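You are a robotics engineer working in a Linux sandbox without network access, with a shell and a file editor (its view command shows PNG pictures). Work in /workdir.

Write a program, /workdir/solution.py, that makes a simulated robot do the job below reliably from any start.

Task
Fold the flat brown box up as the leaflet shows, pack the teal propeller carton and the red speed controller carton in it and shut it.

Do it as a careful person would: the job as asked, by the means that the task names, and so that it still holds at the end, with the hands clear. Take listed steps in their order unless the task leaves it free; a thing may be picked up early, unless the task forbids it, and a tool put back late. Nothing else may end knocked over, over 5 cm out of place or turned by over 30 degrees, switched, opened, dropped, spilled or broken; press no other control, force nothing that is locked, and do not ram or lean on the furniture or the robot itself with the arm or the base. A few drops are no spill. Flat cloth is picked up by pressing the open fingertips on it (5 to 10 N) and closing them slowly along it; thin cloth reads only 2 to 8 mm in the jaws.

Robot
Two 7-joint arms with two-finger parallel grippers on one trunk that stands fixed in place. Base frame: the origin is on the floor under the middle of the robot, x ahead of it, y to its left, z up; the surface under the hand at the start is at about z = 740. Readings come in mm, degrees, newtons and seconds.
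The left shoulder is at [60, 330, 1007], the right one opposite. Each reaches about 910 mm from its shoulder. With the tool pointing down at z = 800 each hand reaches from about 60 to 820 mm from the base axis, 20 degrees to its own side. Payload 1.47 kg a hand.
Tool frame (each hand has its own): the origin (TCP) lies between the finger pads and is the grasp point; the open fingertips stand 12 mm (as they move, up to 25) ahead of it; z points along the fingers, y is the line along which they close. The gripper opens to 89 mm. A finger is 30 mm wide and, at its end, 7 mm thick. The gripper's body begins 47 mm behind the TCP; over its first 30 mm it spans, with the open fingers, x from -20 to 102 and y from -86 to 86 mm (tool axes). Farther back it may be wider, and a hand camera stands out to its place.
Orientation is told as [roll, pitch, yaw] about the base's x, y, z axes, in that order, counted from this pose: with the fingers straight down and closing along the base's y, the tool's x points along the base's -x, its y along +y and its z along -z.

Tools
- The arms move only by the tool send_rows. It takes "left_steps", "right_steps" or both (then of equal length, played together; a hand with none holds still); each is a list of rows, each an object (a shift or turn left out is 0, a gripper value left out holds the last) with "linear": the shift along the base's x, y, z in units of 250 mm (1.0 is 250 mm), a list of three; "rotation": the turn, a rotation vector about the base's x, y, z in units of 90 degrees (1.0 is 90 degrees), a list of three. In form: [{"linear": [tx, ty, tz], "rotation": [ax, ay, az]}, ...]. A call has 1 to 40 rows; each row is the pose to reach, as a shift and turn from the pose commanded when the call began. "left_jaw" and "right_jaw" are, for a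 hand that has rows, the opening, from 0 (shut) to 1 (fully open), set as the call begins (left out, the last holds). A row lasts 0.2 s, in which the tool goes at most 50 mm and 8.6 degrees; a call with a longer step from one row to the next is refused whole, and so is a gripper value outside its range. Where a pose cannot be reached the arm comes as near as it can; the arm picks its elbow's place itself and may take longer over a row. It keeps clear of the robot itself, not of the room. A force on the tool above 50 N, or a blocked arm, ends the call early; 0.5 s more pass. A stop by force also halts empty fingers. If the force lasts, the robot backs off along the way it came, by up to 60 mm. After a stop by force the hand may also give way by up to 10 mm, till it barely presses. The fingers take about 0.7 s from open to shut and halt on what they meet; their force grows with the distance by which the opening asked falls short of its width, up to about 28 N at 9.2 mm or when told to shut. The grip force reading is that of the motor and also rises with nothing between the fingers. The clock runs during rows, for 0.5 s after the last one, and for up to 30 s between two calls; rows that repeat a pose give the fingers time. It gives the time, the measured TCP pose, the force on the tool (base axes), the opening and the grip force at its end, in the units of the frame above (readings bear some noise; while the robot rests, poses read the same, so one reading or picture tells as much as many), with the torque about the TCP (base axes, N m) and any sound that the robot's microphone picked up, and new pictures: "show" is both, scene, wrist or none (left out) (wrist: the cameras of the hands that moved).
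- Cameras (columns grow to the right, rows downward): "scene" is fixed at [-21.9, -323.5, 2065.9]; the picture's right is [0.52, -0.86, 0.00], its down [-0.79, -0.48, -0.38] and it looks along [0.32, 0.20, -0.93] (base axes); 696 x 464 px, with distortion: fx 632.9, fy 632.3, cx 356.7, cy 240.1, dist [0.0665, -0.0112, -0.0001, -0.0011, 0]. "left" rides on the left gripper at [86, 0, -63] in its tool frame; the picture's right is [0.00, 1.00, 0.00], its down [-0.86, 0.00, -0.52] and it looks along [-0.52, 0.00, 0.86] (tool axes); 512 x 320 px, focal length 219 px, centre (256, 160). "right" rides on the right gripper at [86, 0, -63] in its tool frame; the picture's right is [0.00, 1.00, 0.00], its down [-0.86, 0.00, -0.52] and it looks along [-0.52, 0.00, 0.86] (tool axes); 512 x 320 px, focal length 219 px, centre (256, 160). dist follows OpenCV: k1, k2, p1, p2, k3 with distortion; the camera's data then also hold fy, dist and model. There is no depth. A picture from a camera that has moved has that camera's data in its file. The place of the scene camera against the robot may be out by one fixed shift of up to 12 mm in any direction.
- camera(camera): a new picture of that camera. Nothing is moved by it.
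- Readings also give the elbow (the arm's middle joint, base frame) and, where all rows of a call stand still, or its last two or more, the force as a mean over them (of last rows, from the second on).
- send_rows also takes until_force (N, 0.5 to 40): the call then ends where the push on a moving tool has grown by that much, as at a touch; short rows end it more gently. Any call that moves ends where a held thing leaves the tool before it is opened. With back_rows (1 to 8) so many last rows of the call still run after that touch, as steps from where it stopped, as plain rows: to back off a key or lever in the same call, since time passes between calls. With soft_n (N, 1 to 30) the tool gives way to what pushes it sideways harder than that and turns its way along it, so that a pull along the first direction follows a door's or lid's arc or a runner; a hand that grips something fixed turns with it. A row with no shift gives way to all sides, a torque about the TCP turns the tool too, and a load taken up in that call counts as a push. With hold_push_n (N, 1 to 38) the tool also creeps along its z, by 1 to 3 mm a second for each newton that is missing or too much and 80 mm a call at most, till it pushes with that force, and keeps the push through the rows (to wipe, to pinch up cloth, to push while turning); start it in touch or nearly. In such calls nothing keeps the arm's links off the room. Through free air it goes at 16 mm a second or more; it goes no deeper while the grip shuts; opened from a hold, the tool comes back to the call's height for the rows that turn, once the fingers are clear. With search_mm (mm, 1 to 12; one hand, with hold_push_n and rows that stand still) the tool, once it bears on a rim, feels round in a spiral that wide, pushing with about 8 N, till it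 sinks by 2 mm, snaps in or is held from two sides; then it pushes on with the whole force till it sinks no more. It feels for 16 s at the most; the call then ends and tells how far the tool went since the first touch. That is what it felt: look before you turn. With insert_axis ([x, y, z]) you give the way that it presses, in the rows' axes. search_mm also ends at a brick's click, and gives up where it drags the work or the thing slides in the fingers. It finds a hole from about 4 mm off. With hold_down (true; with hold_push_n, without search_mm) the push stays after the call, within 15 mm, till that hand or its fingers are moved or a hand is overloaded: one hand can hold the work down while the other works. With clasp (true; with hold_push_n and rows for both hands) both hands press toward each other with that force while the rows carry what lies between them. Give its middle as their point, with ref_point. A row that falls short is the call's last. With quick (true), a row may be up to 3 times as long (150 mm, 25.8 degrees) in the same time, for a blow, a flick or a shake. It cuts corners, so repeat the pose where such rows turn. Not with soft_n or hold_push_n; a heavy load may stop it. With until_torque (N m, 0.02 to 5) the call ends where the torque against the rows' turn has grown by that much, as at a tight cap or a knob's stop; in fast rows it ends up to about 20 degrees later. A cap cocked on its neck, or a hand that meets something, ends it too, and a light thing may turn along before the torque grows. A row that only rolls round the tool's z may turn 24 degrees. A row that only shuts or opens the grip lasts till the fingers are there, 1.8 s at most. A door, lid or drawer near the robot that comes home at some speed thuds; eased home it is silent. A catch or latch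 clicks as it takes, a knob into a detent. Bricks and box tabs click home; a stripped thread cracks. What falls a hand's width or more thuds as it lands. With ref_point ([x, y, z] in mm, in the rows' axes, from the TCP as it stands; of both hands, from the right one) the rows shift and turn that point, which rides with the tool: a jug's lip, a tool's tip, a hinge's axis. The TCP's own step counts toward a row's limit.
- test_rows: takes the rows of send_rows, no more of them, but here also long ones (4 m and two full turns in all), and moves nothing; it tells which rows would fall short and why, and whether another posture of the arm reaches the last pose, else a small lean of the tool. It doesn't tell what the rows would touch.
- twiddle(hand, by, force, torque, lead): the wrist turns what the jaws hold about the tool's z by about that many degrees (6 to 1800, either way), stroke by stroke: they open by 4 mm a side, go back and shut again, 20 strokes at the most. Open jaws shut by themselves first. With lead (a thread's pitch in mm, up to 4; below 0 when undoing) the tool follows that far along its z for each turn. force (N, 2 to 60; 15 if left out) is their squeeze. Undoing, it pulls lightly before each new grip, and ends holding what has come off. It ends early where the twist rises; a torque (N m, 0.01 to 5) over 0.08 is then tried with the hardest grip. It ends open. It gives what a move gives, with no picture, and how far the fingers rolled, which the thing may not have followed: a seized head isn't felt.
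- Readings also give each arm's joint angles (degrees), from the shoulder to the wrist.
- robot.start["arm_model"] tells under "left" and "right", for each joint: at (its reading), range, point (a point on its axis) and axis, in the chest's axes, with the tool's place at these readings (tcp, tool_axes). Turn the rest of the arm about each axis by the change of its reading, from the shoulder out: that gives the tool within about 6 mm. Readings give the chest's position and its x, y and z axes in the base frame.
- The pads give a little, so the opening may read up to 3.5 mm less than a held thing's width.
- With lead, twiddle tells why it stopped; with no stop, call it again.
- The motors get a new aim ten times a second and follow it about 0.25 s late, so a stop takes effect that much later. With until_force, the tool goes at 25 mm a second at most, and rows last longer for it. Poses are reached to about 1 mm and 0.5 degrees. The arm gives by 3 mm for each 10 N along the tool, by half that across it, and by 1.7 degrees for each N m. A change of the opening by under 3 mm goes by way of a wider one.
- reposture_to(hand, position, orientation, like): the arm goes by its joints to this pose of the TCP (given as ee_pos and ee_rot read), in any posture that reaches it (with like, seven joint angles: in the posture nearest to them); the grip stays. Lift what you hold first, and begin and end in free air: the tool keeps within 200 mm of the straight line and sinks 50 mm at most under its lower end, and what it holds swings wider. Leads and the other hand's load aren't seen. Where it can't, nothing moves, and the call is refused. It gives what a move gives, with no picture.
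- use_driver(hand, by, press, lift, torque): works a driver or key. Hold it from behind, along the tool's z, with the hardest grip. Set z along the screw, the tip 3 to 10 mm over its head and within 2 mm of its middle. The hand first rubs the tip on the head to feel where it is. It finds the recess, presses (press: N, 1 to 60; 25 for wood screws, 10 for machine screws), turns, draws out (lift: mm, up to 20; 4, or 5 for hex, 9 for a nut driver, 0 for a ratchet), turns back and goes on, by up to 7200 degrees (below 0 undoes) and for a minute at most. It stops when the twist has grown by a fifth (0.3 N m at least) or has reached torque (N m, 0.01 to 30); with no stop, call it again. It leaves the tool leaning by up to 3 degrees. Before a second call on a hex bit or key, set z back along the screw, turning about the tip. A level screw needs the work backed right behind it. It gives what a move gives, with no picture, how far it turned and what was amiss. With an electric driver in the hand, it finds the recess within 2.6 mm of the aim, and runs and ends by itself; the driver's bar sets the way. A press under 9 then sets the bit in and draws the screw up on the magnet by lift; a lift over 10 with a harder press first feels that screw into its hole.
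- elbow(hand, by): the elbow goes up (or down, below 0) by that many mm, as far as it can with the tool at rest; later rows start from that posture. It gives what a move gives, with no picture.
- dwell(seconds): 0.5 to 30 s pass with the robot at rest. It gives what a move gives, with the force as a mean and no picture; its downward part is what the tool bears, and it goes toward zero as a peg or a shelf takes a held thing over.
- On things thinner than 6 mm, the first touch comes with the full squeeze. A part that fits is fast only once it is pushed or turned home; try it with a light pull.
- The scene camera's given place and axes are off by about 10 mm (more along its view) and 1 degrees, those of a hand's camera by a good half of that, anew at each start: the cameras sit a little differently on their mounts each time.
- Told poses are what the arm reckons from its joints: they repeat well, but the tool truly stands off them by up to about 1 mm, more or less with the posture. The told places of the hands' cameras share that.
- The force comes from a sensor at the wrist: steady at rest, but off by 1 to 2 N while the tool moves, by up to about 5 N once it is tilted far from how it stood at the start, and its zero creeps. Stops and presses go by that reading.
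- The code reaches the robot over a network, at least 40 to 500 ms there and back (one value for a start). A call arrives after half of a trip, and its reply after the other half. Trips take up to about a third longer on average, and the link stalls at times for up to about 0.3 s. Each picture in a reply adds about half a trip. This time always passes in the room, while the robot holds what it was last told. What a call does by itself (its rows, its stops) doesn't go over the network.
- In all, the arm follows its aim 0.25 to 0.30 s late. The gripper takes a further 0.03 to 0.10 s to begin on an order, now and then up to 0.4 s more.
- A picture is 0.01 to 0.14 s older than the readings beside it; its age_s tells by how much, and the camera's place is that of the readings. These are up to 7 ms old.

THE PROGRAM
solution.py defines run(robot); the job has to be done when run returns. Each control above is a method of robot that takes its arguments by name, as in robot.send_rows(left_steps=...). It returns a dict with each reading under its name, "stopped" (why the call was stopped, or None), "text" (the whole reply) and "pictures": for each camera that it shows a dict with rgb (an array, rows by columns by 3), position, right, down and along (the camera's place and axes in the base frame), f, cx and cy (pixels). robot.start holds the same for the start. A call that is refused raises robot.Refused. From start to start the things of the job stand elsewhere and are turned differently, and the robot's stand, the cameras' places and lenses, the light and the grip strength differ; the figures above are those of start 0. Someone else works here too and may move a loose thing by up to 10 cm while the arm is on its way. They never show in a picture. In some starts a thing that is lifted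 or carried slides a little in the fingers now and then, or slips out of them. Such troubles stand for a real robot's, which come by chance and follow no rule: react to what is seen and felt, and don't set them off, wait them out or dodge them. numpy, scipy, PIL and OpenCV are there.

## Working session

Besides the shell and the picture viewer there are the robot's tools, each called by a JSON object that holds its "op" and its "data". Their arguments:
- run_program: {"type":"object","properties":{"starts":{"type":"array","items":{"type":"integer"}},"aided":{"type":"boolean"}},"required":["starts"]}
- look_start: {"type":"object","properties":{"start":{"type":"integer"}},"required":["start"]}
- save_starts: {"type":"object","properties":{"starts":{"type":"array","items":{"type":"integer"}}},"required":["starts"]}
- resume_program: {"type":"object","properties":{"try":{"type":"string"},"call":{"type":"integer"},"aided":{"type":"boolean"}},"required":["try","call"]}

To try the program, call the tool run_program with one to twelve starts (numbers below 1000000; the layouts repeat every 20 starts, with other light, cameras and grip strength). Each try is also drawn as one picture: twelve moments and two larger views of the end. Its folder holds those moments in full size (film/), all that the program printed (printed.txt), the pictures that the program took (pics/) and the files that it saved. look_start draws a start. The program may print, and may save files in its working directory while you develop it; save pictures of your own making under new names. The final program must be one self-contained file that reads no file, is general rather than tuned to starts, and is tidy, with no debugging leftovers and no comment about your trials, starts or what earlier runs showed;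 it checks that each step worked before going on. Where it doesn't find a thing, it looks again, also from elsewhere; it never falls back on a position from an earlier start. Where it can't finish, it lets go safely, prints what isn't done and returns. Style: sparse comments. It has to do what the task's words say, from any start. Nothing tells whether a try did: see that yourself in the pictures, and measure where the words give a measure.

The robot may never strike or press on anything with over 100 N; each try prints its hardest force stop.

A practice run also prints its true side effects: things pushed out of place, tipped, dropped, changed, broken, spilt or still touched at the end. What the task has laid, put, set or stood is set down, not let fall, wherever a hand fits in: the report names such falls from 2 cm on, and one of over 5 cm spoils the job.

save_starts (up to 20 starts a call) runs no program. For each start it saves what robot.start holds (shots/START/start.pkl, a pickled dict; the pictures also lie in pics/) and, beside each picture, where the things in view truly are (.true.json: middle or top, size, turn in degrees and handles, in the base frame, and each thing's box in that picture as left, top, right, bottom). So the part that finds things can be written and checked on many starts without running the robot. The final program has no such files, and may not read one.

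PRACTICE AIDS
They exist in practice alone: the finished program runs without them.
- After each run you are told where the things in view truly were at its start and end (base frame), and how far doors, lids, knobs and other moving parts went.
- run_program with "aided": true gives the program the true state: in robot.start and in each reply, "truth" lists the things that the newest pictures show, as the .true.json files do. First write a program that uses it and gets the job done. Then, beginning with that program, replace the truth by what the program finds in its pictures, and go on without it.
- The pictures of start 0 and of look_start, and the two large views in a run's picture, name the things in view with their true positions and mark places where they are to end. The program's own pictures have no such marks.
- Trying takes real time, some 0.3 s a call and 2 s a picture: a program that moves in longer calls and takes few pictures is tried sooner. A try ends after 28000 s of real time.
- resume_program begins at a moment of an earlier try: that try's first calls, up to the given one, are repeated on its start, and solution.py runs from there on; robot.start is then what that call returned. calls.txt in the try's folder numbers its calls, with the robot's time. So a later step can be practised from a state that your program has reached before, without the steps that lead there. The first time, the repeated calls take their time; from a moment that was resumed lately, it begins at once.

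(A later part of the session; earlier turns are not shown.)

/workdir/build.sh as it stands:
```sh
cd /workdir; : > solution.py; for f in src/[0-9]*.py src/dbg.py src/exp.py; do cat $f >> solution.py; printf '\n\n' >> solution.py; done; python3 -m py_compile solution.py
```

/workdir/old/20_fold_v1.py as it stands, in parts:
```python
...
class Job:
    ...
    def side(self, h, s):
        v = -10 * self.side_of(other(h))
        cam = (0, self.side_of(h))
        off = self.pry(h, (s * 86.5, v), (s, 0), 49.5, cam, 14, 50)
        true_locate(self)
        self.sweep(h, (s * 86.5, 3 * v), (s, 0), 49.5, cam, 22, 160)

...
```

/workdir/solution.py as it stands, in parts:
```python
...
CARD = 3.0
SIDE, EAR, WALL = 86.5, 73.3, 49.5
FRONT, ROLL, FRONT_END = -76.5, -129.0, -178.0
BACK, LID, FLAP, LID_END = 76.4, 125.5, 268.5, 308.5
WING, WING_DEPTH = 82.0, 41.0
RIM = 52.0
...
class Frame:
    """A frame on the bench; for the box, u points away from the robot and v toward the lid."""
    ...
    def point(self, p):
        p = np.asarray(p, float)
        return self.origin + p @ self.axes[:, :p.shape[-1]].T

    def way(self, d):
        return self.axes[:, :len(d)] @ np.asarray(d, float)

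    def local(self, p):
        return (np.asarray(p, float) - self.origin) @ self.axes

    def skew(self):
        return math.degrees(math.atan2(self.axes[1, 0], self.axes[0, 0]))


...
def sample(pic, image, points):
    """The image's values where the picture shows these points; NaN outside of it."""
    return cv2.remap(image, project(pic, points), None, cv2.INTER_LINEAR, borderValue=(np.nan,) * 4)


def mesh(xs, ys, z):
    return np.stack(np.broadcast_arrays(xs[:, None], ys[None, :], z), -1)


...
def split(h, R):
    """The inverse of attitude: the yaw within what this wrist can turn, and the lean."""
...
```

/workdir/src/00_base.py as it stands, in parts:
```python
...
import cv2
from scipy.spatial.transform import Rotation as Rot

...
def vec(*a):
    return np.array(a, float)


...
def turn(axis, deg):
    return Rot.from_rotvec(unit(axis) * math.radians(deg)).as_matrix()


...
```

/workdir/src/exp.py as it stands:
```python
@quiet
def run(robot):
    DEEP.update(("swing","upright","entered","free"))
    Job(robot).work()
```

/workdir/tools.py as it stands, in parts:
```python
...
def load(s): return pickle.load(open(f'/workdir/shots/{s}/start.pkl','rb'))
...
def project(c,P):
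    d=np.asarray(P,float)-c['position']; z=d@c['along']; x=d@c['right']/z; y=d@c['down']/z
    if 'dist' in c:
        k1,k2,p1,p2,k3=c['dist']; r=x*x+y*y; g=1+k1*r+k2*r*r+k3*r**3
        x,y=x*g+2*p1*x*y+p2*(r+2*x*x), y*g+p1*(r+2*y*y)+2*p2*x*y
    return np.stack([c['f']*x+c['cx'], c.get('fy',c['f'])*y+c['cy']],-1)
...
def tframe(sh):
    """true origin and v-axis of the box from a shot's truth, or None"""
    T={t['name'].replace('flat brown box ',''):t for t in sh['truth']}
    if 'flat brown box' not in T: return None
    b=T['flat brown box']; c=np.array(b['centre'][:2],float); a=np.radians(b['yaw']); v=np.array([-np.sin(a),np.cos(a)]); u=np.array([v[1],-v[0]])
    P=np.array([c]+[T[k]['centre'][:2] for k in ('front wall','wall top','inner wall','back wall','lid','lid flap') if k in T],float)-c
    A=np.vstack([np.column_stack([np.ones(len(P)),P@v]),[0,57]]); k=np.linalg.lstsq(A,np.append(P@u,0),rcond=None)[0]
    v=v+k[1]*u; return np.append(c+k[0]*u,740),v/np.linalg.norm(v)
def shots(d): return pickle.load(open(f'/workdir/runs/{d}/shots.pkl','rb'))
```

View /workdir/tmp/a.png

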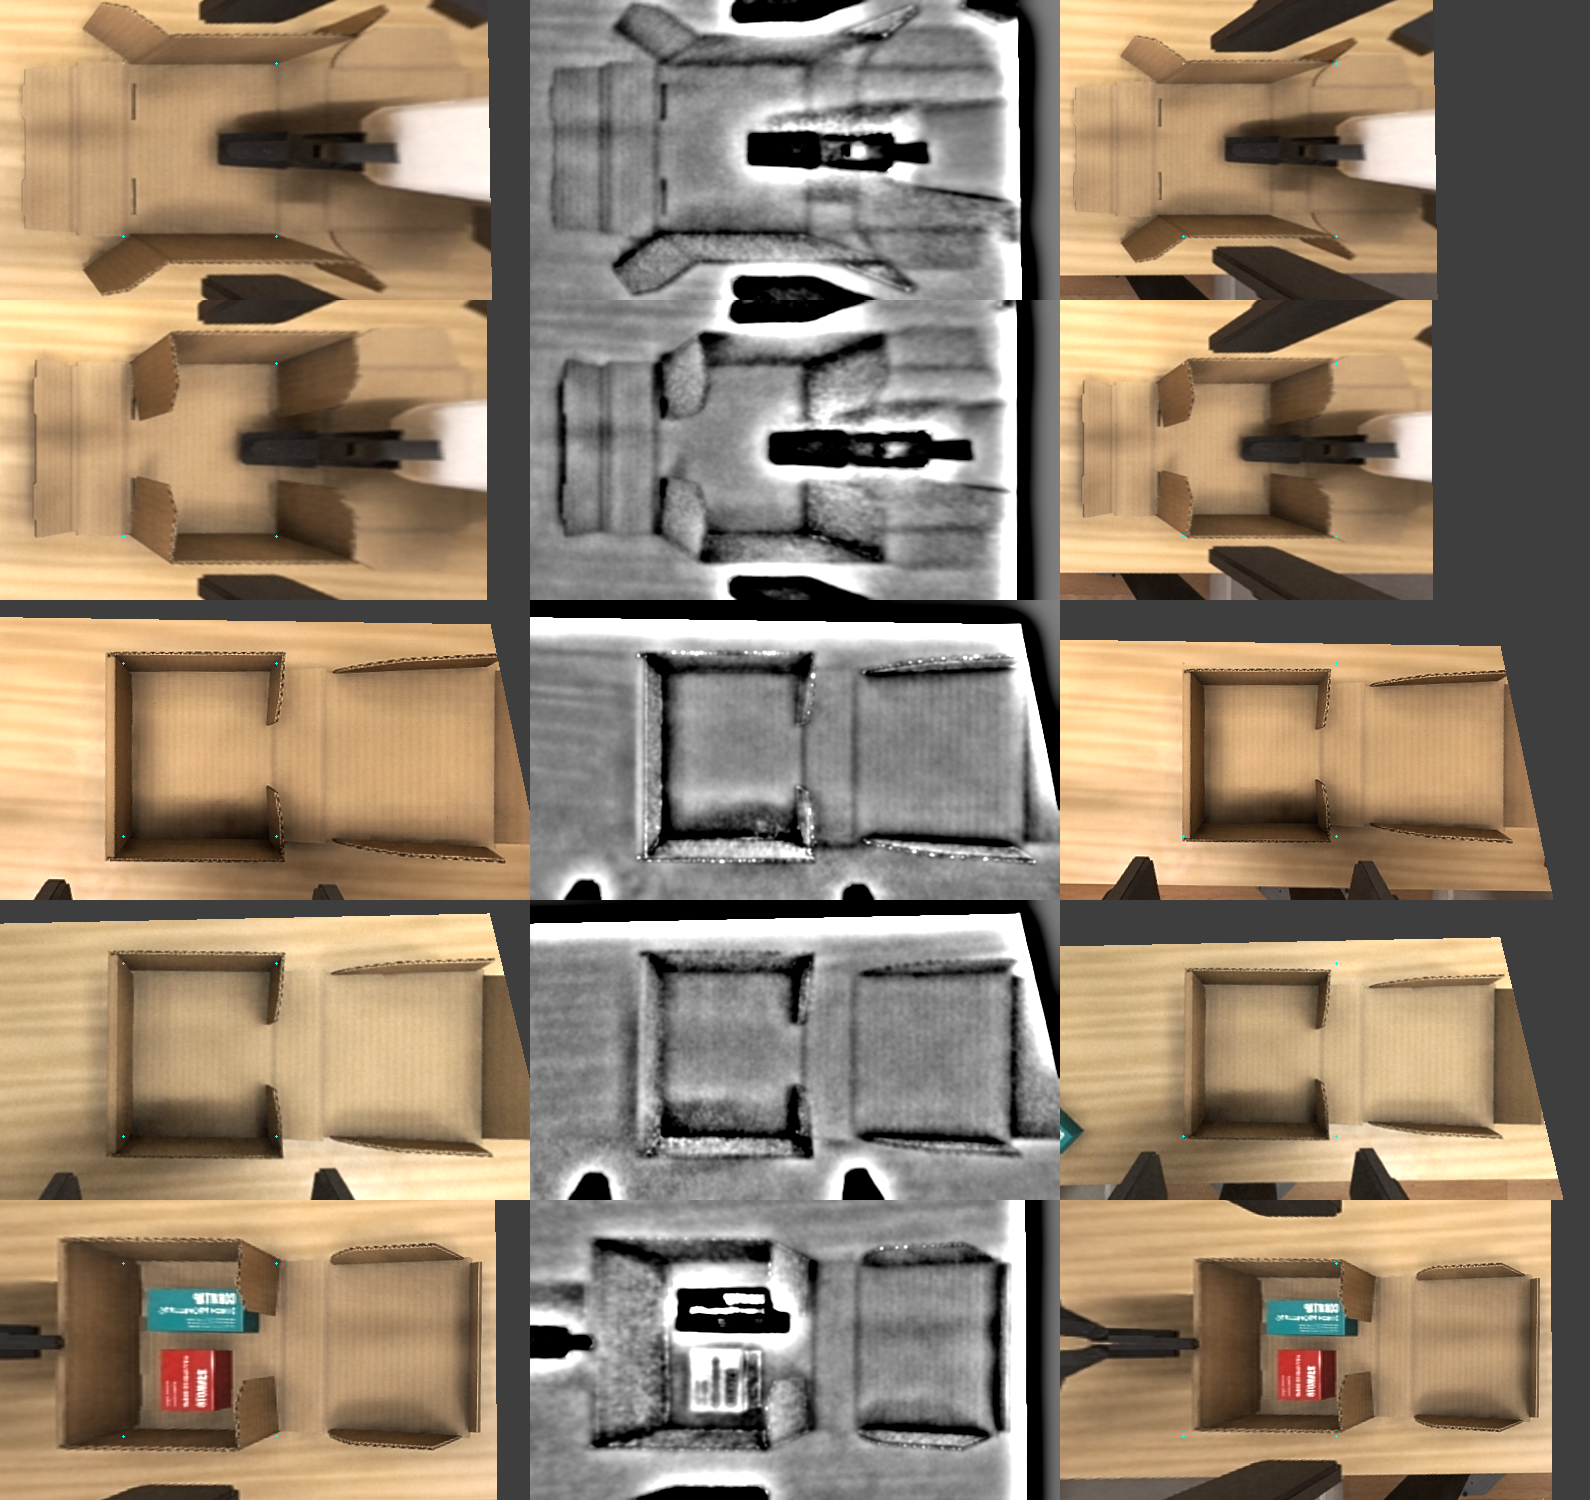

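```bash
cd /workdir; cat > src/12_marks.py <<'E'
PIECE = 32.0
# Kinds of mark: the channel, the half width of a dark band (0 for a step), the flanks, a clear contrast, a weight.
KINDS = {"crease": (0, 2, (5, 9), 0.010, 1.0), "double": (0, 5, (8, 12), 0.008, 0.7),
         "cut": (0, 0, (1, 7), 0.014, 0.4), "shade": (1, 0, (1, 4), 0.12, 0.6)}


def pieces(kind, axis, at, lo, hi, z=CARD, bright=1):
    """A line at u or v = at and its mirror image, as pieces: kind, axis across it, middle, bright side."""
    if axis == 1 and lo == 0:
        spots = np.linspace(PIECE / 2 - hi, hi - PIECE / 2, round(2 * hi / PIECE))
        return [(kind, 1, vec(u, at, z), bright) for u in spots]
    spots = np.linspace(lo + PIECE / 2, hi - PIECE / 2, max(1, round((hi - lo) / PIECE)))
    if axis == 1:
        return [(kind, 1, vec(s * u, at, z), bright) for u in spots for s in (1, -1)]
    return [(kind, 0, vec(s * at, v, z), s * bright) for v in spots for s in (1, -1)]


def marks():
    """The lines that show at each stage of the folding."""
    front = pieces("double", 1, ROLL, 0, 80) + pieces("crease", 1, FRONT, 0, 26)
    inner = pieces("cut", 1, FRONT_END, 0, 26, 2, -1) + pieces("cut", 0, 82, -176, -138, 2)
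    base = pieces("crease", 0, SIDE, -68, 68)
    sides = pieces("crease", 1, EAR, 92, 134) + pieces("crease", 1, -EAR, 92, 134) + pieces("cut", 0, 136, -95, 95, 2)
    back = pieces("crease", 1, BACK, 0, 80)
    gap = pieces("crease", 1, BACK, 0, 26)
    lid = pieces("crease", 1, LID, 0, 80) + pieces("crease", 1, FLAP, 0, 70) + pieces("crease", 0, WING, 135, 262)
    wings = pieces("cut", 0, 123, 178, 248, 2) + pieces("cut", 1, LID_END, 0, 60, 2)
    feet = pieces("shade", 0, 84, -62, 62, CARD, -1)
    rims = pieces("shade", 0, 87, -66, 66, 51)
    wall = pieces("shade", 1, -67, 0, 78) + pieces("shade", 1, -78, 0, 80, RIM, -1)
    ends = pieces("cut", 0, 85, -122, -84, 2)
    near = [p for p in base + sides + feet if (p[2][0] > 0) == (p[0] == "shade")]
    return {"flat": front + inner + base + sides + back + lid + wings,
            "side": front + inner + near + back + lid + wings,
            "sides": front + inner + ends + feet + gap + lid + wings,
            "ears": front + ends + feet + rims + gap + lid + wings,
            "tray": feet + rims + wall + gap + lid + wings,
            "lid": lid + wings + pieces("shade", 0, WING - 2, 165, 245, CARD, -1),
            "open": feet + rims + wall + gap + pieces("crease", 1, LID - 0.5, 0, 80, 9.5),
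            "shut": rims + pieces("shade", 1, -78, 0, 80, RIM, -1) + pieces("shade", 1, 78, 0, 80, RIM)}


MARKS = marks()


def channels(pic):
    """A tint in which the bench's grain cancels and creases show, and the brightness; both logarithmic."""
    logs = np.log(np.float32(pic["rgb"]) + 3)
    light = (logs[..., 0] + logs[..., 1]) / 2
    return np.dstack([light - 0.7 * logs[..., 2], light])


def contrast(image, kind, axis, step):
    """How clearly a mark of this kind runs across the axis at each place; 1 is clear."""
    channel, half, (lo, hi), clear, _ = KINDS[kind]
    n = math.ceil(hi / step) + 1
    xs = np.arange(-n, n + 1) * step

    def mean(a, b):
        k = np.float32(np.clip(np.minimum(xs - a, b - xs) / step + 0.5, 0, 1))
        return cv2.filter2D(image[..., channel], -1, (k / k.sum()).reshape((-1, 1) if axis == 0 else (1, -1)))

    before, after = mean(-hi, -lo), mean(lo, hi)
    return (np.minimum(before, after) - mean(-half, half) if half else after - before) / clear


def search(pic, marks, guess, spread, turns):
    """The frame, within spread mm of the guess and turned by one of the turns, whose marks show best."""
    image, step, best = channels(pic), 2.0, (-1e9, None)
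    n = int(spread / step)
    middles = np.array([m[2] for m in marks])
    low, high = middles.min(0) - spread - 24, middles.max(0) + spread + 24
    us, vs = np.arange(low[0], high[0], step), np.arange(low[1], high[1], step)
    shifts = np.arange(-n, n + 1) * step
    for deg in turns:
        frame = Frame(guess.origin, turn(Z, deg) @ guess.axes[:, 1])
        seen, shown, score = {}, {}, np.zeros((2 * n + 1, 2 * n + 1), np.float32)
        for kind, axis, (u, v, z), bright in marks:
            z = z if z > 5 else CARD
            if z not in seen:
                seen[z] = sample(pic, image, frame.point(mesh(us, vs, z)))
            if (kind, axis, z) not in shown:
                k = np.full(round(PIECE / step) - 1, 1 / (round(PIECE / step) - 1), np.float32)
                smooth = cv2.filter2D(seen[z], -1, k.reshape((1, -1) if axis == 0 else (-1, 1)))
                shown[kind, axis, z] = np.tanh(np.nan_to_num(contrast(smooth, kind, axis, step)))
            i, j = round((u - low[0]) / step), round((v - low[1]) / step)
            part = shown[kind, axis, z][i - n:i + n + 1, j - n:j + n + 1]
            score += KINDS[kind][4] * np.maximum(0, part if KINDS[kind][1] else bright * part)
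        i, j = np.unravel_index(score.argmax(), score.shape)
        if score[i, j] > best[0]:
            best = score[i, j], Frame(frame.point((shifts[i], shifts[j])), frame.axes[:, 1])
    return best


def measure(pic, marks, frame, slack):
    """Where each mark shows within slack mm of its place: the mark, its offset, its weight."""
    image, found = channels(pic), []
    offsets = np.arange(-slack - 14, slack + 14.1, 0.5)
    for mark in marks:
        kind, axis, middle, bright = mark
        strip = middle + offsets[:, None, None] * np.eye(3)[axis] + np.linspace(-0.5, 0.5, 25)[:, None] * PIECE * np.eye(3)[1 - axis]
        profile = sample(pic, image, frame.point(strip)).mean(axis=1, keepdims=True)
        if np.isfinite(profile).all():
            clear = contrast(profile, kind, 0, 0.5)[28:-28, 0] * (1 if KINDS[kind][1] else bright)
            k = int(clear.argmax())
            if 0 < k < len(clear) - 1 and clear[k] > 0.4:
                found.append((mark, offsets[28 + k], KINDS[kind][4] * math.tanh(clear[k])))
    return found


def refine(pic, marks, frame, slacks=(5, 3.5)):
    """Fits the frame to the marks; also gives the weight of those that agree, across u and across v."""
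    support = np.zeros(2)
    for slack in slacks:
        found = measure(pic, marks, frame, slack)
        if not found:
            return frame, np.zeros(2)
        A = np.array([(1, 0, -p[1] / 100) if axis == 0 else (0, 1, p[0] / 100) for (_, axis, p, _), _, _ in found])
        b, w = np.array([f[1:] for f in found]).T
        q = np.zeros(3)
        for _ in range(8):
            agree = w / (1 + ((A @ q - b) / (0.35 * slack)) ** 2)
            q = np.linalg.solve((A.T * agree) @ A + 0.05 * np.eye(3), (A.T * agree) @ b)
        frame = Frame(frame.point(q[:2]), frame.way((-q[2] / 100, 1)))
        support = agree @ A[:, :2]
    return frame, support


def remounted(pic, mount):
    """The picture with its camera shifted (mm) and turned (degrees) in its own axes."""
    axes = np.column_stack([pic["right"], pic["down"], pic["along"]])
    right, down, ahead = (axes @ Rot.from_rotvec(mount[3:], degrees=True).as_matrix()).T
    return dict(pic, position=pic["position"] + axes @ mount[:3], right=right, down=down, along=ahead)


def on_level(pic, pixels, z):
    rays = (np.asarray(pixels) - (pic["cx"], pic["cy"])) / pic["f"] @ np.array([pic["right"], pic["down"]]) + pic["along"]
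    return pic["position"] + rays * ((z - pic["position"][2]) / rays[..., 2])[..., None]


def fit_mount(pics, frame):
    """How a camera sits off its told place, from its pictures of the flat blank; also the frame and the misfit."""
    marks = [m for m in MARKS["flat"] if m[0] != "cut"]
    mount = np.zeros(6)
    frames = [refine(p, MARKS["flat"], search(p, MARKS["flat"], frame, 24, np.arange(-3, 3.1, 1.5))[1])[0] for p in pics]
    for slack in (7, 3.5, 3.5):
        views = []
        for pic, f in zip(pics, frames):
            seen = remounted(pic, mount)
            found = measure(seen, marks, f, slack)
            axes, middles = np.array([np.eye(3)[m[1]] for m, _, _ in found]), np.array([m[2] for m, _, _ in found])
            if len(found) < 8:
                return mount, frame, 99.0
            offsets, weights = np.array([f[1:] for f in found]).T
            views.append((pic, project(seen, f.point(middles + axes * offsets[:, None])), axes, middles, weights))

        def moved(q):
            return Frame(frame.origin + (q[6], q[7], 0), turn(Z, q[8]) @ frame.axes[:, 1])

        def misses(q):
            level, f = frame.origin[2] + CARD, moved(q)
            return np.hstack([w * ((f.local(on_level(remounted(p, q[:6]), px, level)) - m) * a).sum(1)
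                              for p, px, a, m, w in views] + [q[:3] / 12, q[3:6] / 1.2])

        fit = least_squares(misses, np.append(mount, (0, 0, 0)), loss="cauchy", f_scale=0.2 * slack)
        mount, frame = fit.x[:6], moved(fit.x)
        frames = [frame] * len(pics)
    return mount, frame, float(np.median(np.abs(fit.fun)))
E
sed -i 's/^from scipy.spatial.transform import Rotation as Rot/from scipy.optimize import least_squares\nfrom scipy.spatial.transform import Rotation as Rot/' src/00_base.py; sh build.sh
cat > tmp/cal.py <<'E'
import sys,time; sys.path.insert(0,'/workdir')
import tools; from tools import shots,tframe
from solution import *
RUNS=['046_start0','046_start4','046_start5','047_start23','047_start27','047_start29','048_start27','048_start35']
def err(f,t):
    return np.append(t.local(f.origin)[:2],(f.skew()-t.skew()) if f.axes[:,1]@t.axes[:,1]>0 else 180)
M={}
for d in RUNS:
    S=shots(d); k=max(i for i,s in enumerate(S) if s['stage']=='flat' and s['hand']=='right')
    for h,ks in (('right',range(k-2,k+1)),('left',range(k+1,k+4))):
        t=Frame(*tframe(S[k])); t0=time.time()
        m,f,r=fit_mount([S[i]['pic'] for i in ks],t); M[d,h]=m
        print(d,h,m.round(1),'err',err(f,t).round(2),round(r,2),f'{time.time()-t0:.1f}s')
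pickle.dump(M,open('tmp/mounts.pkl','wb'))
E
python3 tmp/cal.py
```

```text
046_start0 right [ 0.7 -2.8 -9.4  0.  -0.2  0.6] err [ 0.83  1.63 -1.07] 0.47 0.3s
046_start0 left [ 4.7 -4.7 -6.  -0.  -0.  -0.7] err [0.05 1.79 0.27] 0.51 0.3s
046_start4 right [ -1.4  -2.6 -17.7   0.    0.6   1. ] err [-0.68  1.04 -0.86] 0.62 0.3s
046_start4 left [ 6.2 -4.4 -0.5 -0.2  0.1  0. ] err [-0.39  1.47  0.35] 0.5 0.3s
046_start5 right [ 2.5  3.8 -2.3 -0.3 -0.1 -0.1] err [ 0.08 -0.38 -0.07] 0.46 0.3s
046_start5 left [ 5.4 -2.6 -8.  -0.6  0.6 -0.5] err [-1.5  -1.29  0.54] 0.45 0.3s
047_start23 right [ 0.6  1.7  5.6 -0.8 -0.3  1.1] err [ 1.06  0.32 -0.75] 0.5 0.3s
047_start23 left [ 7.5  4.4  6.8 -0.5 -0.2 -0.4] err [-0.85  0.53 -0.08] 0.46 0.3s
047_start27 right [ 3.5 -5.  -6.4 -0.1 -0.  -0.1] err [-0.23  1.89  0.04] 0.49 0.3s
047_start27 left [ 0.6 -3.7 -4.9 -0.1 -0.2 -0. ] err [0.44 0.44 0.11] 0.46 0.3s
047_start29 right [ 1.4  0.2  5.8 -0.1  0.4  0.5] err [ 1.2   0.37 -0.72] 0.48 0.3s
047_start29 left [-4.9  1.3 -5.   0.4  0.1 -0.6] err [ 0.63 -0.84  0.54] 0.5 0.3s
048_start27 right [ 3.5 -5.  -6.5 -0.1 -0.1  0.1] err [-0.01  1.44 -0.25] 0.48 0.3s
048_start27 left [ 0.8 -4.2 -4.8 -0.2 -0.2  0. ] err [ 0.43  0.19 -0.06] 0.42 0.3s
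048_start35 right [-4.1 -0.2 -9.3  0.2 -0.   0.4] err [-1.09  2.09  0.21] 0.48 0.3s
048_start35 left [-3.5  3.1 -2.6 -0.2 -0.3  0.2] err [-1.35  1.48  0.21] 0.48 0.3s
```

```bash
cd /workdir; cat > tmp/bias.py <<'E'
import sys,time; sys.path.insert(0,'/workdir')
import tools; from tools import shots,tframe
from solution import *
from collections import defaultdict
M=pickle.load(open('tmp/mounts.pkl','rb')); stages=sys.argv[1].split(','); useT=len(sys.argv)>2
B=defaultdict(list); N=defaultdict(int)
for d in sorted({k[0] for k in M}):
    S=shots(d); k=max(i for i,s in enumerate(S) if s['stage']=='flat' and s['hand']=='right')
    for sh in S[k-2:]:
        t=tframe(sh)
        if sh['stage'] not in stages or t is None: continue
        t=Frame(*t)
        if np.linalg.norm(t.local(sh['pose'][0])[:2])>260: continue
        pic=remounted(sh['pic'],M[d,sh['hand']]); mk=MARKS[sh['stage']]
        f=t if useT else refine(pic,mk,t)[0]
        e='L' if t.local(pic['position'])[1]>150 else 'F' if t.local(pic['position'])[1]<-120 else 'M'
        for (kind,axis,p,br),o,w in measure(pic,mk,f,5):
            B[kind,axis,abs(p[0]) if axis==0 else p[1],p[2],e if useT else ''].append((o*(np.sign(p[0]) if axis==0 else 1),w/KINDS[kind][4]))
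for k in sorted(B):
    a=np.array(B[k]); q=np.percentile(a[:,0],[25,50,75])
    if len(a)>12: print(*k,len(a),'med %.1f iqr %.1f mean %.2f w %.2f'%(q[1],q[2]-q[0],np.clip(a[:,0],q[1]-1.5,q[1]+1.5).mean(),a[:,1].mean()))
E
python3 tmp/bias.py flat
```

```text
crease 0 82.0 3.0  483 med -0.5 iqr 0.5 mean -0.39 w 0.97
crease 0 86.5 3.0  564 med 0.0 iqr 1.0 mean 0.04 w 0.99
crease 1 -76.5 3.0  127 med -1.5 iqr 1.0 mean -1.33 w 0.98
crease 1 -73.3 3.0  126 med 0.0 iqr 1.0 mean -0.01 w 0.98
crease 1 73.3 3.0  128 med -1.0 iqr 0.5 mean -0.76 w 0.99
crease 1 76.4 3.0  355 med 0.0 iqr 1.0 mean -0.01 w 0.97
crease 1 125.5 3.0  334 med 0.5 iqr 1.0 mean 0.50 w 0.96
crease 1 268.5 3.0  154 med 0.0 iqr 1.4 mean 0.20 w 0.94
cut 0 82.0 2.0  110 med 1.5 iqr 1.0 mean 1.59 w 0.96
cut 0 123.0 2.0  151 med 1.5 iqr 1.0 mean 1.47 w 0.98
cut 0 136.0 2.0  396 med 0.5 iqr 1.5 mean 0.58 w 0.97
cut 1 -178.0 2.0  64 med -3.5 iqr 1.0 mean -3.58 w 0.95
cut 1 308.5 2.0  127 med 2.5 iqr 1.0 mean 2.58 w 0.98
double 1 -129.0 3.0  276 med 0.0 iqr 1.5 mean 0.10 w 0.99
```

```bash
cd /workdir; python3 - <<'E'
p='src/12_marks.py'; s=open(p).read()
a=s.index("    front = pieces("); b=s.index("    feet = pieces")
s=s[:a]+'''    front = pieces("double", 1, -128.2, 0, 80) + pieces("crease", 1, -77.1, 0, 26)
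    inner = pieces("cut", 1, -180.8, 0, 26, 2, -1) + pieces("cut", 0, 83.6, -176, -138, 2)
    base = pieces("crease", 0, SIDE, -68, 68)
    sides = pieces("crease", 1, 73, 92, 134) + pieces("crease", 1, -73, 92, 134) + pieces("cut", 0, 136.6, -95, 95, 2)
    back, gap = pieces("crease", 1, 77.1, 0, 80), pieces("crease", 1, 77.1, 0, 26)
    lid = pieces("crease", 1, 126.7, 0, 80) + pieces("crease", 1, 269.4, 0, 70) + pieces("crease", 0, 81.6, 135, 262)
    wings = pieces("cut", 0, 124.5, 178, 248, 2) + pieces("cut", 1, 311.7, 0, 60, 2)
'''+s[b:]
s=s.replace('pieces("crease", 1, LID - 0.5, 0, 80, 9.5)','pieces("crease", 1, 126, 0, 80, 9.5)')
open(p,'w').write(s)
E
sh build.sh; python3 tmp/cal.py | cut -c1-100 | awk '{print $0}' | tail -16 | sed 's/.*err/err/' | tr '\n' ' '; echo; for st in sides ears tray lid open shut; do echo == $st; python3 tmp/bias.py $st T; done
```

```text
err [ 1.02  0.88 -1.28] 0.44 0.3s err [0.14 1.24 0.09] 0.41 0.3s err [0.48 0.62 0.22] 0.46 0.3s err [-0.31  0.88  0.37] 0.39 0.3s err [ 0.07 -1.18 -0.03] 0.4 0.3s err [-0.98 -1.77  0.14] 0.46 0.3s err [ 0.59 -0.51 -0.35] 0.45 0.3s err [-0.81 -0.17 -0.09] 0.44 0.3s err [-0.12  1.3  -0.03] 0.44 0.3s err [ 0.47 -0.17  0.12] 0.45 0.3s err [ 0.99 -0.31 -0.5 ] 0.4 0.3s err [ 0.4  -1.45  0.81] 0.45 0.3s err [-0.05  0.89 -0.13] 0.44 0.3s err [ 0.4  -0.42 -0.01] 0.35 0.3s err [-1.04  1.39  0.23] 0.45 0.3s err [-1.41  0.84  0.05] 0.43 0.3s 
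== sides
crease 0 81.6 3.0 F 127 med 0.0 iqr 2.5 mean 0.04 w 0.94
crease 0 81.6 3.0 L 192 med 0.0 iqr 1.0 mean 0.04 w 0.99
crease 1 -77.1 3.0 F 46 med -1.0 iqr 2.0 mean -0.68 w 0.98
crease 1 -77.1 3.0 L 19 med 0.5 iqr 3.2 mean 0.39 w 0.88
crease 1 77.1 3.0 F 36 med -0.8 iqr 3.2 mean -0.79 w 0.91
crease 1 77.1 3.0 L 39 med -0.5 iqr 1.0 mean -0.60 w 0.97
crease 1 126.7 3.0 F 57 med 0.0 iqr 2.5 mean 0.14 w 0.83
crease 1 126.7 3.0 L 120 med 0.0 iqr 1.5 mean -0.21 w 0.99
crease 1 269.4 3.0 F 20 med 1.2 iqr 3.2 mean 1.29 w 0.73
crease 1 269.4 3.0 L 47 med 0.0 iqr 1.0 mean 0.01 w 1.00
cut 0 83.6 2.0 F 38 med 0.5 iqr 1.5 mean 0.51 w 0.98
cut 0 83.6 2.0 L 29 med 0.5 iqr 4.0 mean 0.43 w 0.88
cut 0 85.0 2.0 L 16 med 2.0 iqr 3.1 mean 2.06 w 0.89
cut 0 124.5 2.0 F 53 med -1.0 iqr 3.0 mean -0.90 w 0.98
cut 0 124.5 2.0 L 67 med 1.0 iqr 2.0 mean 0.98 w 0.98
cut 1 -180.8 2.0 F 42 med -3.8 iqr 0.9 mean -3.63 w 0.99
cut 1 -180.8 2.0 L 20 med -0.8 iqr 2.8 mean -0.80 w 0.96
double 1 -128.2 3.0 F 115 med -0.5 iqr 1.8 mean -0.44 w 1.00
double 1 -128.2 3.0 L 55 med -0.5 iqr 4.0 mean -0.55 w 0.91
shade 0 84.0 3.0 F 163 med 1.0 iqr 1.0 mean 0.90 w 0.95
shade 0 84.0 3.0 L 169 med 0.5 iqr 2.0 mean 0.69 w 0.99
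== ears
crease 0 81.6 3.0 F 120 med -0.0 iqr 2.1 mean -0.05 w 0.91
crease 1 -77.1 3.0 F 48 med -0.5 iqr 1.5 mean -0.56 w 0.99
crease 1 77.1 3.0 F 19 med 1.0 iqr 2.5 mean 1.16 w 0.83
crease 1 126.7 3.0 F 35 med 0.0 iqr 2.2 mean 0.17 w 0.82
crease 1 269.4 3.0 F 29 med 1.0 iqr 4.5 mean 0.90 w 0.64
cut 0 85.0 2.0 F 20 med 4.0 iqr 0.5 mean 4.12 w 0.99
cut 0 124.5 2.0 F 57 med 1.0 iqr 2.5 mean 0.75 w 0.99
double 1 -128.2 3.0 F 115 med -1.0 iqr 2.0 mean -0.80 w 0.99
shade 0 84.0 3.0 F 129 med 1.0 iqr 1.5 mean 1.06 w 0.96
shade 0 87.0 51.0 F 132 med 1.5 iqr 2.5 mean 1.78 w 0.97
== tray
crease 0 81.6 3.0 L 168 med 0.0 iqr 1.0 mean 0.05 w 0.99
crease 1 77.1 3.0 L 34 med 0.0 iqr 1.5 mean -0.28 w 0.99
crease 1 126.7 3.0 L 105 med 0.0 iqr 1.5 mean -0.17 w 0.99
crease 1 269.4 3.0 L 48 med 0.0 iqr 1.5 mean 0.12 w 1.00
cut 0 124.5 2.0 L 62 med 0.5 iqr 2.4 mean 0.56 w 0.98
shade 0 84.0 3.0 L 115 med 0.5 iqr 2.5 mean 0.73 w 0.99
shade 0 87.0 51.0 L 149 med 1.0 iqr 2.5 mean 0.80 w 1.00
shade 1 -78.0 52.0 L 26 med 2.0 iqr 3.0 mean 2.13 w 0.80
shade 1 -67.0 3.0 L 84 med -1.0 iqr 2.1 mean -0.97 w 0.99
== lid
crease 0 81.6 3.0 L 223 med -0.5 iqr 3.0 mean -0.63 w 0.99
crease 1 126.7 3.0 L 127 med -2.0 iqr 1.5 mean -1.81 w 0.93
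crease 1 269.4 3.0 L 55 med -1.5 iqr 2.5 mean -1.35 w 1.00
cut 0 124.5 2.0 L 43 med 1.0 iqr 2.5 mean 0.88 w 0.90
shade 0 80.0 3.0 L 108 med -0.5 iqr 1.5 mean -0.66 w 0.76
== open
crease 1 77.1 3.0 L 42 med -0.5 iqr 1.5 mean -0.79 w 0.98
crease 1 77.1 3.0 M 56 med 0.0 iqr 1.0 mean 0.09 w 0.99
crease 1 126.0 9.5 L 103 med -1.0 iqr 2.5 mean -1.01 w 0.95
crease 1 126.0 9.5 M 140 med 1.0 iqr 1.5 mean 0.96 w 0.96
shade 0 84.0 3.0 L 134 med 1.0 iqr 3.0 mean 0.91 w 0.91
shade 0 84.0 3.0 M 222 med 0.5 iqr 2.0 mean 0.49 w 0.99
shade 0 87.0 51.0 L 138 med 0.5 iqr 3.0 mean 0.45 w 0.99
shade 0 87.0 51.0 M 179 med 1.0 iqr 2.5 mean 1.15 w 1.00
shade 1 -78.0 52.0 L 20 med 1.2 iqr 1.5 mean 1.20 w 0.93
shade 1 -78.0 52.0 M 89 med 0.5 iqr 0.5 mean 0.39 w 0.84
shade 1 -67.0 3.0 L 104 med -1.5 iqr 2.5 mean -1.42 w 0.98
shade 1 -67.0 3.0 M 138 med 0.0 iqr 1.0 mean 0.04 w 0.99
== shut
shade 0 87.0 51.0 F 30 med 1.0 iqr 0.9 mean 0.70 w 0.95
shade 0 87.0 51.0 L 55 med 1.0 iqr 2.0 mean 0.81 w 1.00
shade 1 78.0 52.0 F 15 med 2.0 iqr 5.0 mean 1.53 w 0.75
```

```bash
cd /workdir; python3 - <<'E'
p='src/12_marks.py'; s=open(p).read()
a=s.index("    front = pieces("); b=s.index("MARKS = marks()")
s=s[:a]+'''    front = pieces("double", 1, -128.5, 0, 80) + pieces("crease", 1, -77.3, 0, 26)
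    inner = pieces("cut", 0, 83.8, -176, -138, 2)
    base = pieces("crease", 0, SIDE, -68, 68)
    sides = pieces("crease", 1, 73, 92, 134) + pieces("crease", 1, -73, 92, 134) + pieces("cut", 0, 136.6, -95, 95, 2)
    back, gap = pieces("crease", 1, 77, 0, 80), pieces("crease", 1, 77, 0, 26)
    lid = pieces("crease", 1, 126.6, 0, 80) + pieces("crease", 1, 269.4, 0, 70) + pieces("crease", 0, 81.6, 135, 262)
    wings = pieces("cut", 0, 124.8, 178, 248, 2)
    feet, rims = pieces("shade", 0, 84.8, -62, 62, CARD, -1), pieces("shade", 0, 88, -66, 66, 51)
    wall, top = pieces("shade", 1, -67.5, 0, 78), pieces("shade", 1, -77.3, 0, 80, 51, -1)
    half = [p for p in base + sides + feet if (p[2][0] > 0) == (p[0] == "shade")]
    return {"flat": front + inner + base + sides + back + lid + wings,
            "side": front + inner + half + back + lid + wings,
            "sides": front + inner + feet + gap + lid + wings,
            "ears": front + feet + rims + gap + lid + wings,
            "tray": feet + rims + wall + gap + lid + wings,
            "lid": lid + wings + pieces("shade", 0, 79.5, 165, 245, CARD, -1),
            "open": feet + rims + wall + top + gap + pieces("crease", 1, 126, 0, 80, 9.5),
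            "shut": rims + top + pieces("shade", 1, 79, 0, 80, 51)}


'''+s[b:]
open(p,'w').write(s)
E
sh build.sh; python3 tmp/cal.py >/dev/null
cat > tmp/trk.py <<'E'
import sys,time; sys.path.insert(0,'/workdir')
import tools; from tools import shots,tframe
from solution import *
from collections import defaultdict
from multiprocessing import Pool
cv2.setNumThreads(1)
M=pickle.load(open('tmp/mounts.pkl','rb'))
def job(d):
    rng=np.random.default_rng(1); out=[]
    S=shots(d); k=max(i for i,s in enumerate(S) if s['stage']=='flat' and s['hand']=='right')
    for i,sh in enumerate(S):
        t=tframe(sh)
        if i<k+4 or t is None: continue
        t=Frame(*t); tcp=t.local(sh['pose'][0])
        if np.linalg.norm(tcp[:2])>200 or sh['stage']=='shut': continue
        pic=remounted(sh['pic'],M[d,sh['hand']]); mk=MARKS[sh['stage']]
        g=Frame(t.origin+(*rng.uniform(-60,60,2),0),turn(Z,rng.uniform(-10,10))@t.axes[:,1]); t0=time.time()
        sc,f=search(pic,mk,g,120,np.arange(-30,30.1,1.5)); f,sup=refine(pic,mk,f); dt=time.time()-t0
        # best false optimum
        al=max(search(pic,mk,Frame(t.point(o),t.axes[:,1]),40,np.arange(-6,6.1,1.5))[0] for o in ((0,52),(0,-52),(52,0),(-52,0),(0,135),(0,-135),(135,0),(-135,0)))
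        e=t.local(f.point(tcp[:2]))-np.append(tcp[:2],0)
        out.append((sh['stage'],'L' if tcp[1]>100 else 'F' if tcp[1]<-100 else 'M',d,i,e[0],e[1],f.skew()-t.skew(),sc,al,*sup,dt))
    return out
R=sum(Pool(2).map(job,sorted({k[0] for k in M})),[])
G=defaultdict(list)
for r in R:
    G[r[:2]].append(r[4:])
    if max(abs(r[4]),abs(r[5]))>3 or abs(r[6])>1.8: print('BAD',*r[:4],np.round(r[4:],1))
for k,a in G.items():
    a=np.array(a); ok=np.abs(a[:,:2]).max(1)<8; a=a[ok]
    print(k,len(a),'mean',a[:,:3].mean(0).round(1),'sd',a[:,:3].std(0).round(1),'score %.1f..%.1f false max %.1f ratio min %.2f'%(a[:,3].min(),a[:,3].max(),a[:,4].max(),(a[:,3]/a[:,4]).min()),'sup min',a[:,5:7].min(0).round(1),'%.1fs'%a[:,7].mean())
E
time python3 tmp/trk.py
```

```text
BAD ears F 046_start0 22 [-2.3  1.1  1.9 16.2 14.8  5.8  4.7  0.7]
BAD tray L 046_start0 28 [-1.6 -0.2 -1.9 26.6 22.8  8.6 10.   0.6]
BAD open L 046_start0 29 [ 1.9  1.1 -2.1 16.9 15.6  2.2  7.8  0.5]
BAD lid L 046_start0 32 [-2.3 -2.2 -1.8 18.8 15.9  7.4  6.7  0.2]
BAD open M 046_start0 37 [-0.2 -1.5 -1.9 22.  14.9  6.3 10.5  0.5]
BAD sides F 046_start4 18 [ 0.3 55.8  0.1 17.5 16.7  6.3  2.8  0.4]
BAD ears F 046_start4 22 [-3.1  2.6 -0.1 17.6 16.3  3.7  3.9  0.7]
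BAD open L 046_start4 37 [-13.5  -1.4   0.6  15.8  15.3   2.5   8.2   0.4]
BAD open L 046_start4 38 [-7.000e-01  1.343e+02  1.000e-01  1.470e+01  1.490e+01  3.400e+00
  5.100e+00  4.000e-01]
BAD flat F 046_start5 14 [-11.4 -52.9   4.3  18.7  17.8   6.8   4.4   0.4]
BAD side F 046_start5 15 [-152.1   14.3  -12.5   18.    14.8    8.1    3.3    0.4]
BAD sides F 046_start5 17 [-31.2  -0.8  -0.4  14.9  15.2   5.2   4.    0.4]
BAD ears F 046_start5 22 [ 0.3 20.2  0.6 17.1 16.2  7.2  2.7  0.7]
BAD ears F 046_start5 25 [-164.9   49.7  -15.7   18.7   14.8    5.5    5.1    0.7]
BAD open L 046_start5 29 [ 6.3 -0.7 -0.4 16.8 14.8  2.5  6.4  0.5]
BAD lid L 046_start5 33 [ 3.  -2.6 -0.2 14.8 12.9  4.1  6.4  0.2]
BAD open L 046_start5 40 [ 0.8 -3.4 -0.2 20.6 16.1  6.5  8.3  0.5]
BAD open L 046_start5 41 [ 1.1 -3.   0.1 20.8 16.   6.6  9.3  0.5]
BAD lid L 047_start23 38 [ 6.9 -2.1 -0.1 15.2 15.1  4.5  2.3  0.2]
BAD open L 047_start23 46 [ 0.3 -3.2 -0.3 19.9 14.9  6.2  7.2  0.5]
BAD ears F 047_start29 23 [ 5.1 -0.4  0.1 21.5 20.1  5.7  6.4  0.7]
('flat', 'F') 17 mean [0.2 0.1 0.3] sd [0.8 0.9 0.4] score 23.0..37.0 false max 24.3 ratio min 1.20 sup min [8.  7.3] 0.4s
('side', 'F') 7 mean [ 0.6 -0.1  0. ] sd [0.8 0.5 0.4] score 19.5..30.7 false max 22.0 ratio min 1.15 sup min [4.  6.3] 0.4s
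('sides', 'F') 21 mean [ 0.6 -0.   0.1] sd [1.1 1.  0.6] score 15.5..23.7 false max 19.7 ratio min 1.01 sup min [4.6 5. ] 0.4s
('sides', 'L') 24 mean [-0.6 -0.3 -0.5] sd [0.7 0.6 0.6] score 22.7..28.8 false max 21.7 ratio min 1.24 sup min [9.7 6.5] 0.4s
('ears', 'F') 22 mean [ 0.5 -0.2  0.3] sd [1.7 1.3 0.5] score 16.2..25.5 false max 20.7 ratio min 1.07 sup min [3.7 3. ] 0.7s
('tray', 'L') 21 mean [-0.6 -0.3 -0.4] sd [0.6 0.8 0.6] score 24.6..31.7 false max 22.9 ratio min 1.10 sup min [8.6 7.3] 0.6s
('open', 'L') 19 mean [ 0.2 -0.9 -0.5] sd [1.8 1.3 0.6] score 16.8..20.8 false max 16.4 ratio min 1.08 sup min [2.2 6.4] 0.5s
('lid', 'L') 28 mean [-0.2 -1.6 -0.4] sd [1.8 0.9 0.7] score 14.8..20.1 false max 16.9 ratio min 1.01 sup min [3.9 2.3] 0.2s
('open', 'M') 28 mean [ 0.2 -0.1 -0.5] sd [0.6 1.  0.6] score 19.3..22.3 false max 18.0 ratio min 1.17 sup min [3.3 7.2] 0.5s
('flat', 'L') 6 mean [-1.4  0.3  0.2] sd [0.1 0.3 0.2] score 29.8..43.2 false max 24.7 ratio min 1.36 sup min [11.  12.4] 0.4s
('side', 'L') 3 mean [-1.3  0.5  0.3] sd [0.4 0.3 0.1] score 29.3..33.5 false max 23.7 ratio min 1.32 sup min [ 9.2 12.3] 0.4s
real	1m30.960s
user	2m36.639s
sys	0m10.949s
```

```bash
cd /workdir; cat > tmp/dist.py <<'E'
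import sys,time; sys.path.insert(0,'/workdir')
import tools; from tools import shots,tframe
from solution import *
from collections import defaultdict
M=pickle.load(open('tmp/mounts.pkl','rb')); rng=np.random.default_rng(0)
KINDS['slot']=(1,1.5,(4,7),0.1,1); KINDS['lcrease']=(1,2,(5,9),0.02,1)
T=defaultdict(list); F=defaultdict(list)
def vals(pic,image,marks,frame,D,sl):
    offsets=np.arange(-16,16.1,0.5)
    for kind,axis,middle,bright in marks:
        strip = middle + offsets[:, None, None] * np.eye(3)[axis] + np.linspace(-0.5, 0.5, 25)[:, None] * PIECE * np.eye(3)[1 - axis]
        pr=sample(pic,image,frame.point(strip)).mean(axis=1,keepdims=True)
        if np.isfinite(pr).all():
            dark=pr[16:-16,0,1].min()-np.percentile(image[::4,::4,1],75)
            for k in [kind]+(['lcrease'] if kind=='crease' else []):
                c=contrast(pr,k,0,0.5)[32-sl:33+sl,0]*(1 if KINDS[k][1] else bright)
                D[k+(str(int(middle[2]>20)) if k=='shade' else '')].append((c.max(),dark))
for d in ['047_start23','047_start29','048_start27','048_start35']:
    S=shots(d); k=max(i for i,s in enumerate(S) if s['stage']=='flat' and s['hand']=='right')
    for sh in S[k+4:]:
        t=tframe(sh)
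        if t is None or sh['stage']=='shut': continue
        t=Frame(*t)
        if np.linalg.norm(t.local(sh['pose'][0])[:2])>200: continue
        pic=remounted(sh['pic'],M[d,sh['hand']]); mk=MARKS[sh['stage']]+(pieces('slot',1,-70.5,31,63) if sh['stage'] in('flat','side','sides') else [])
        im=channels(pic); f=refine(pic,MARKS[sh['stage']],t)[0]
        vals(pic,im,mk,f,T,2)
        for _ in range(2): vals(pic,im,mk,Frame(t.point(rng.uniform(-90,90,2)),t.axes[:,1]),F,2)
for k in T:
    for nm,D in (('true',T),('rand',F)):
        a=np.array(D[k]); b=a[a[:,1]>-1.1]
        print(k,nm,len(a),'dark %.2f'%(1-len(b)/len(a)),np.percentile(b[:,0],[5,10,25,50,75,90,95]).round(1),'dark:',np.percentile(a[a[:,1]<=-1.1,0],[25,50,75]).round(1) if len(b)<len(a) else '')
E
python3 tmp/dist.py
```

```text
double true 270 dark 0.16 [0.7 1.5 2.7 3.  3.5 3.8 4. ] dark: [-0.5  0.6  5.1]
double rand 525 dark 0.15 [-5.9 -4.1 -2.7 -0.8 -0.2  0.3  0.9] dark: [-6.2 -3.1 -0.4]
crease true 1996 dark 0.14 [-0.2  0.5  1.9  2.6  3.1  3.7  4. ] dark: [-0.9  0.4  2. ]
crease rand 3524 dark 0.18 [-3.5 -2.3 -1.1 -0.4 -0.   0.4  1. ] dark: [-4.7 -1.5  0.3]
lcrease true 1996 dark 0.14 [-0.4  0.7  2.7  3.7  4.4  4.9  5.2] dark: [-1.5  0.6  3.3]
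lcrease rand 3524 dark 0.18 [-7.1 -4.2 -2.2 -0.7 -0.1  0.5  2. ] dark: [-7.6 -2.9 -0. ]
cut true 576 dark 0.22 [-14.2  -0.2   1.3   2.8   3.4   4.1   4.9] dark: [-17.   -3.9  -0.5]
cut rand 990 dark 0.24 [-1.5 -0.9 -0.2  0.3  1.1  2.2  2.9] dark: [-4.7 -0.4  1.5]
slot true 80 dark 0.62 [2.1 2.4 2.7 3.5 4.3 4.7 4.9] dark: [5.4 8.1 9.9]
slot rand 160 dark 0.19 [-0.8 -0.6 -0.3 -0.1  0.   0.1  0.2] dark: [-0.5 -0.2 -0.1]
shade0 true 904 dark 0.67 [-0.2 -0.1  0.3  3.1  4.   4.9  5.1] dark: [4.  5.2 6.2]
shade0 rand 1723 dark 0.33 [-0.9 -0.5 -0.2  0.   0.3  0.7  1.3] dark: [-0.5  0.1  1. ]
shade1 true 540 dark 0.45 [0.  0.8 1.2 2.3 4.8 5.8 6.7] dark: [3.1 5.4 7.2]
shade1 rand 1041 dark 0.40 [-0.9 -0.5 -0.1  0.   0.4  1.1  2.4] dark: [-0.4  0.1  1. ]
```

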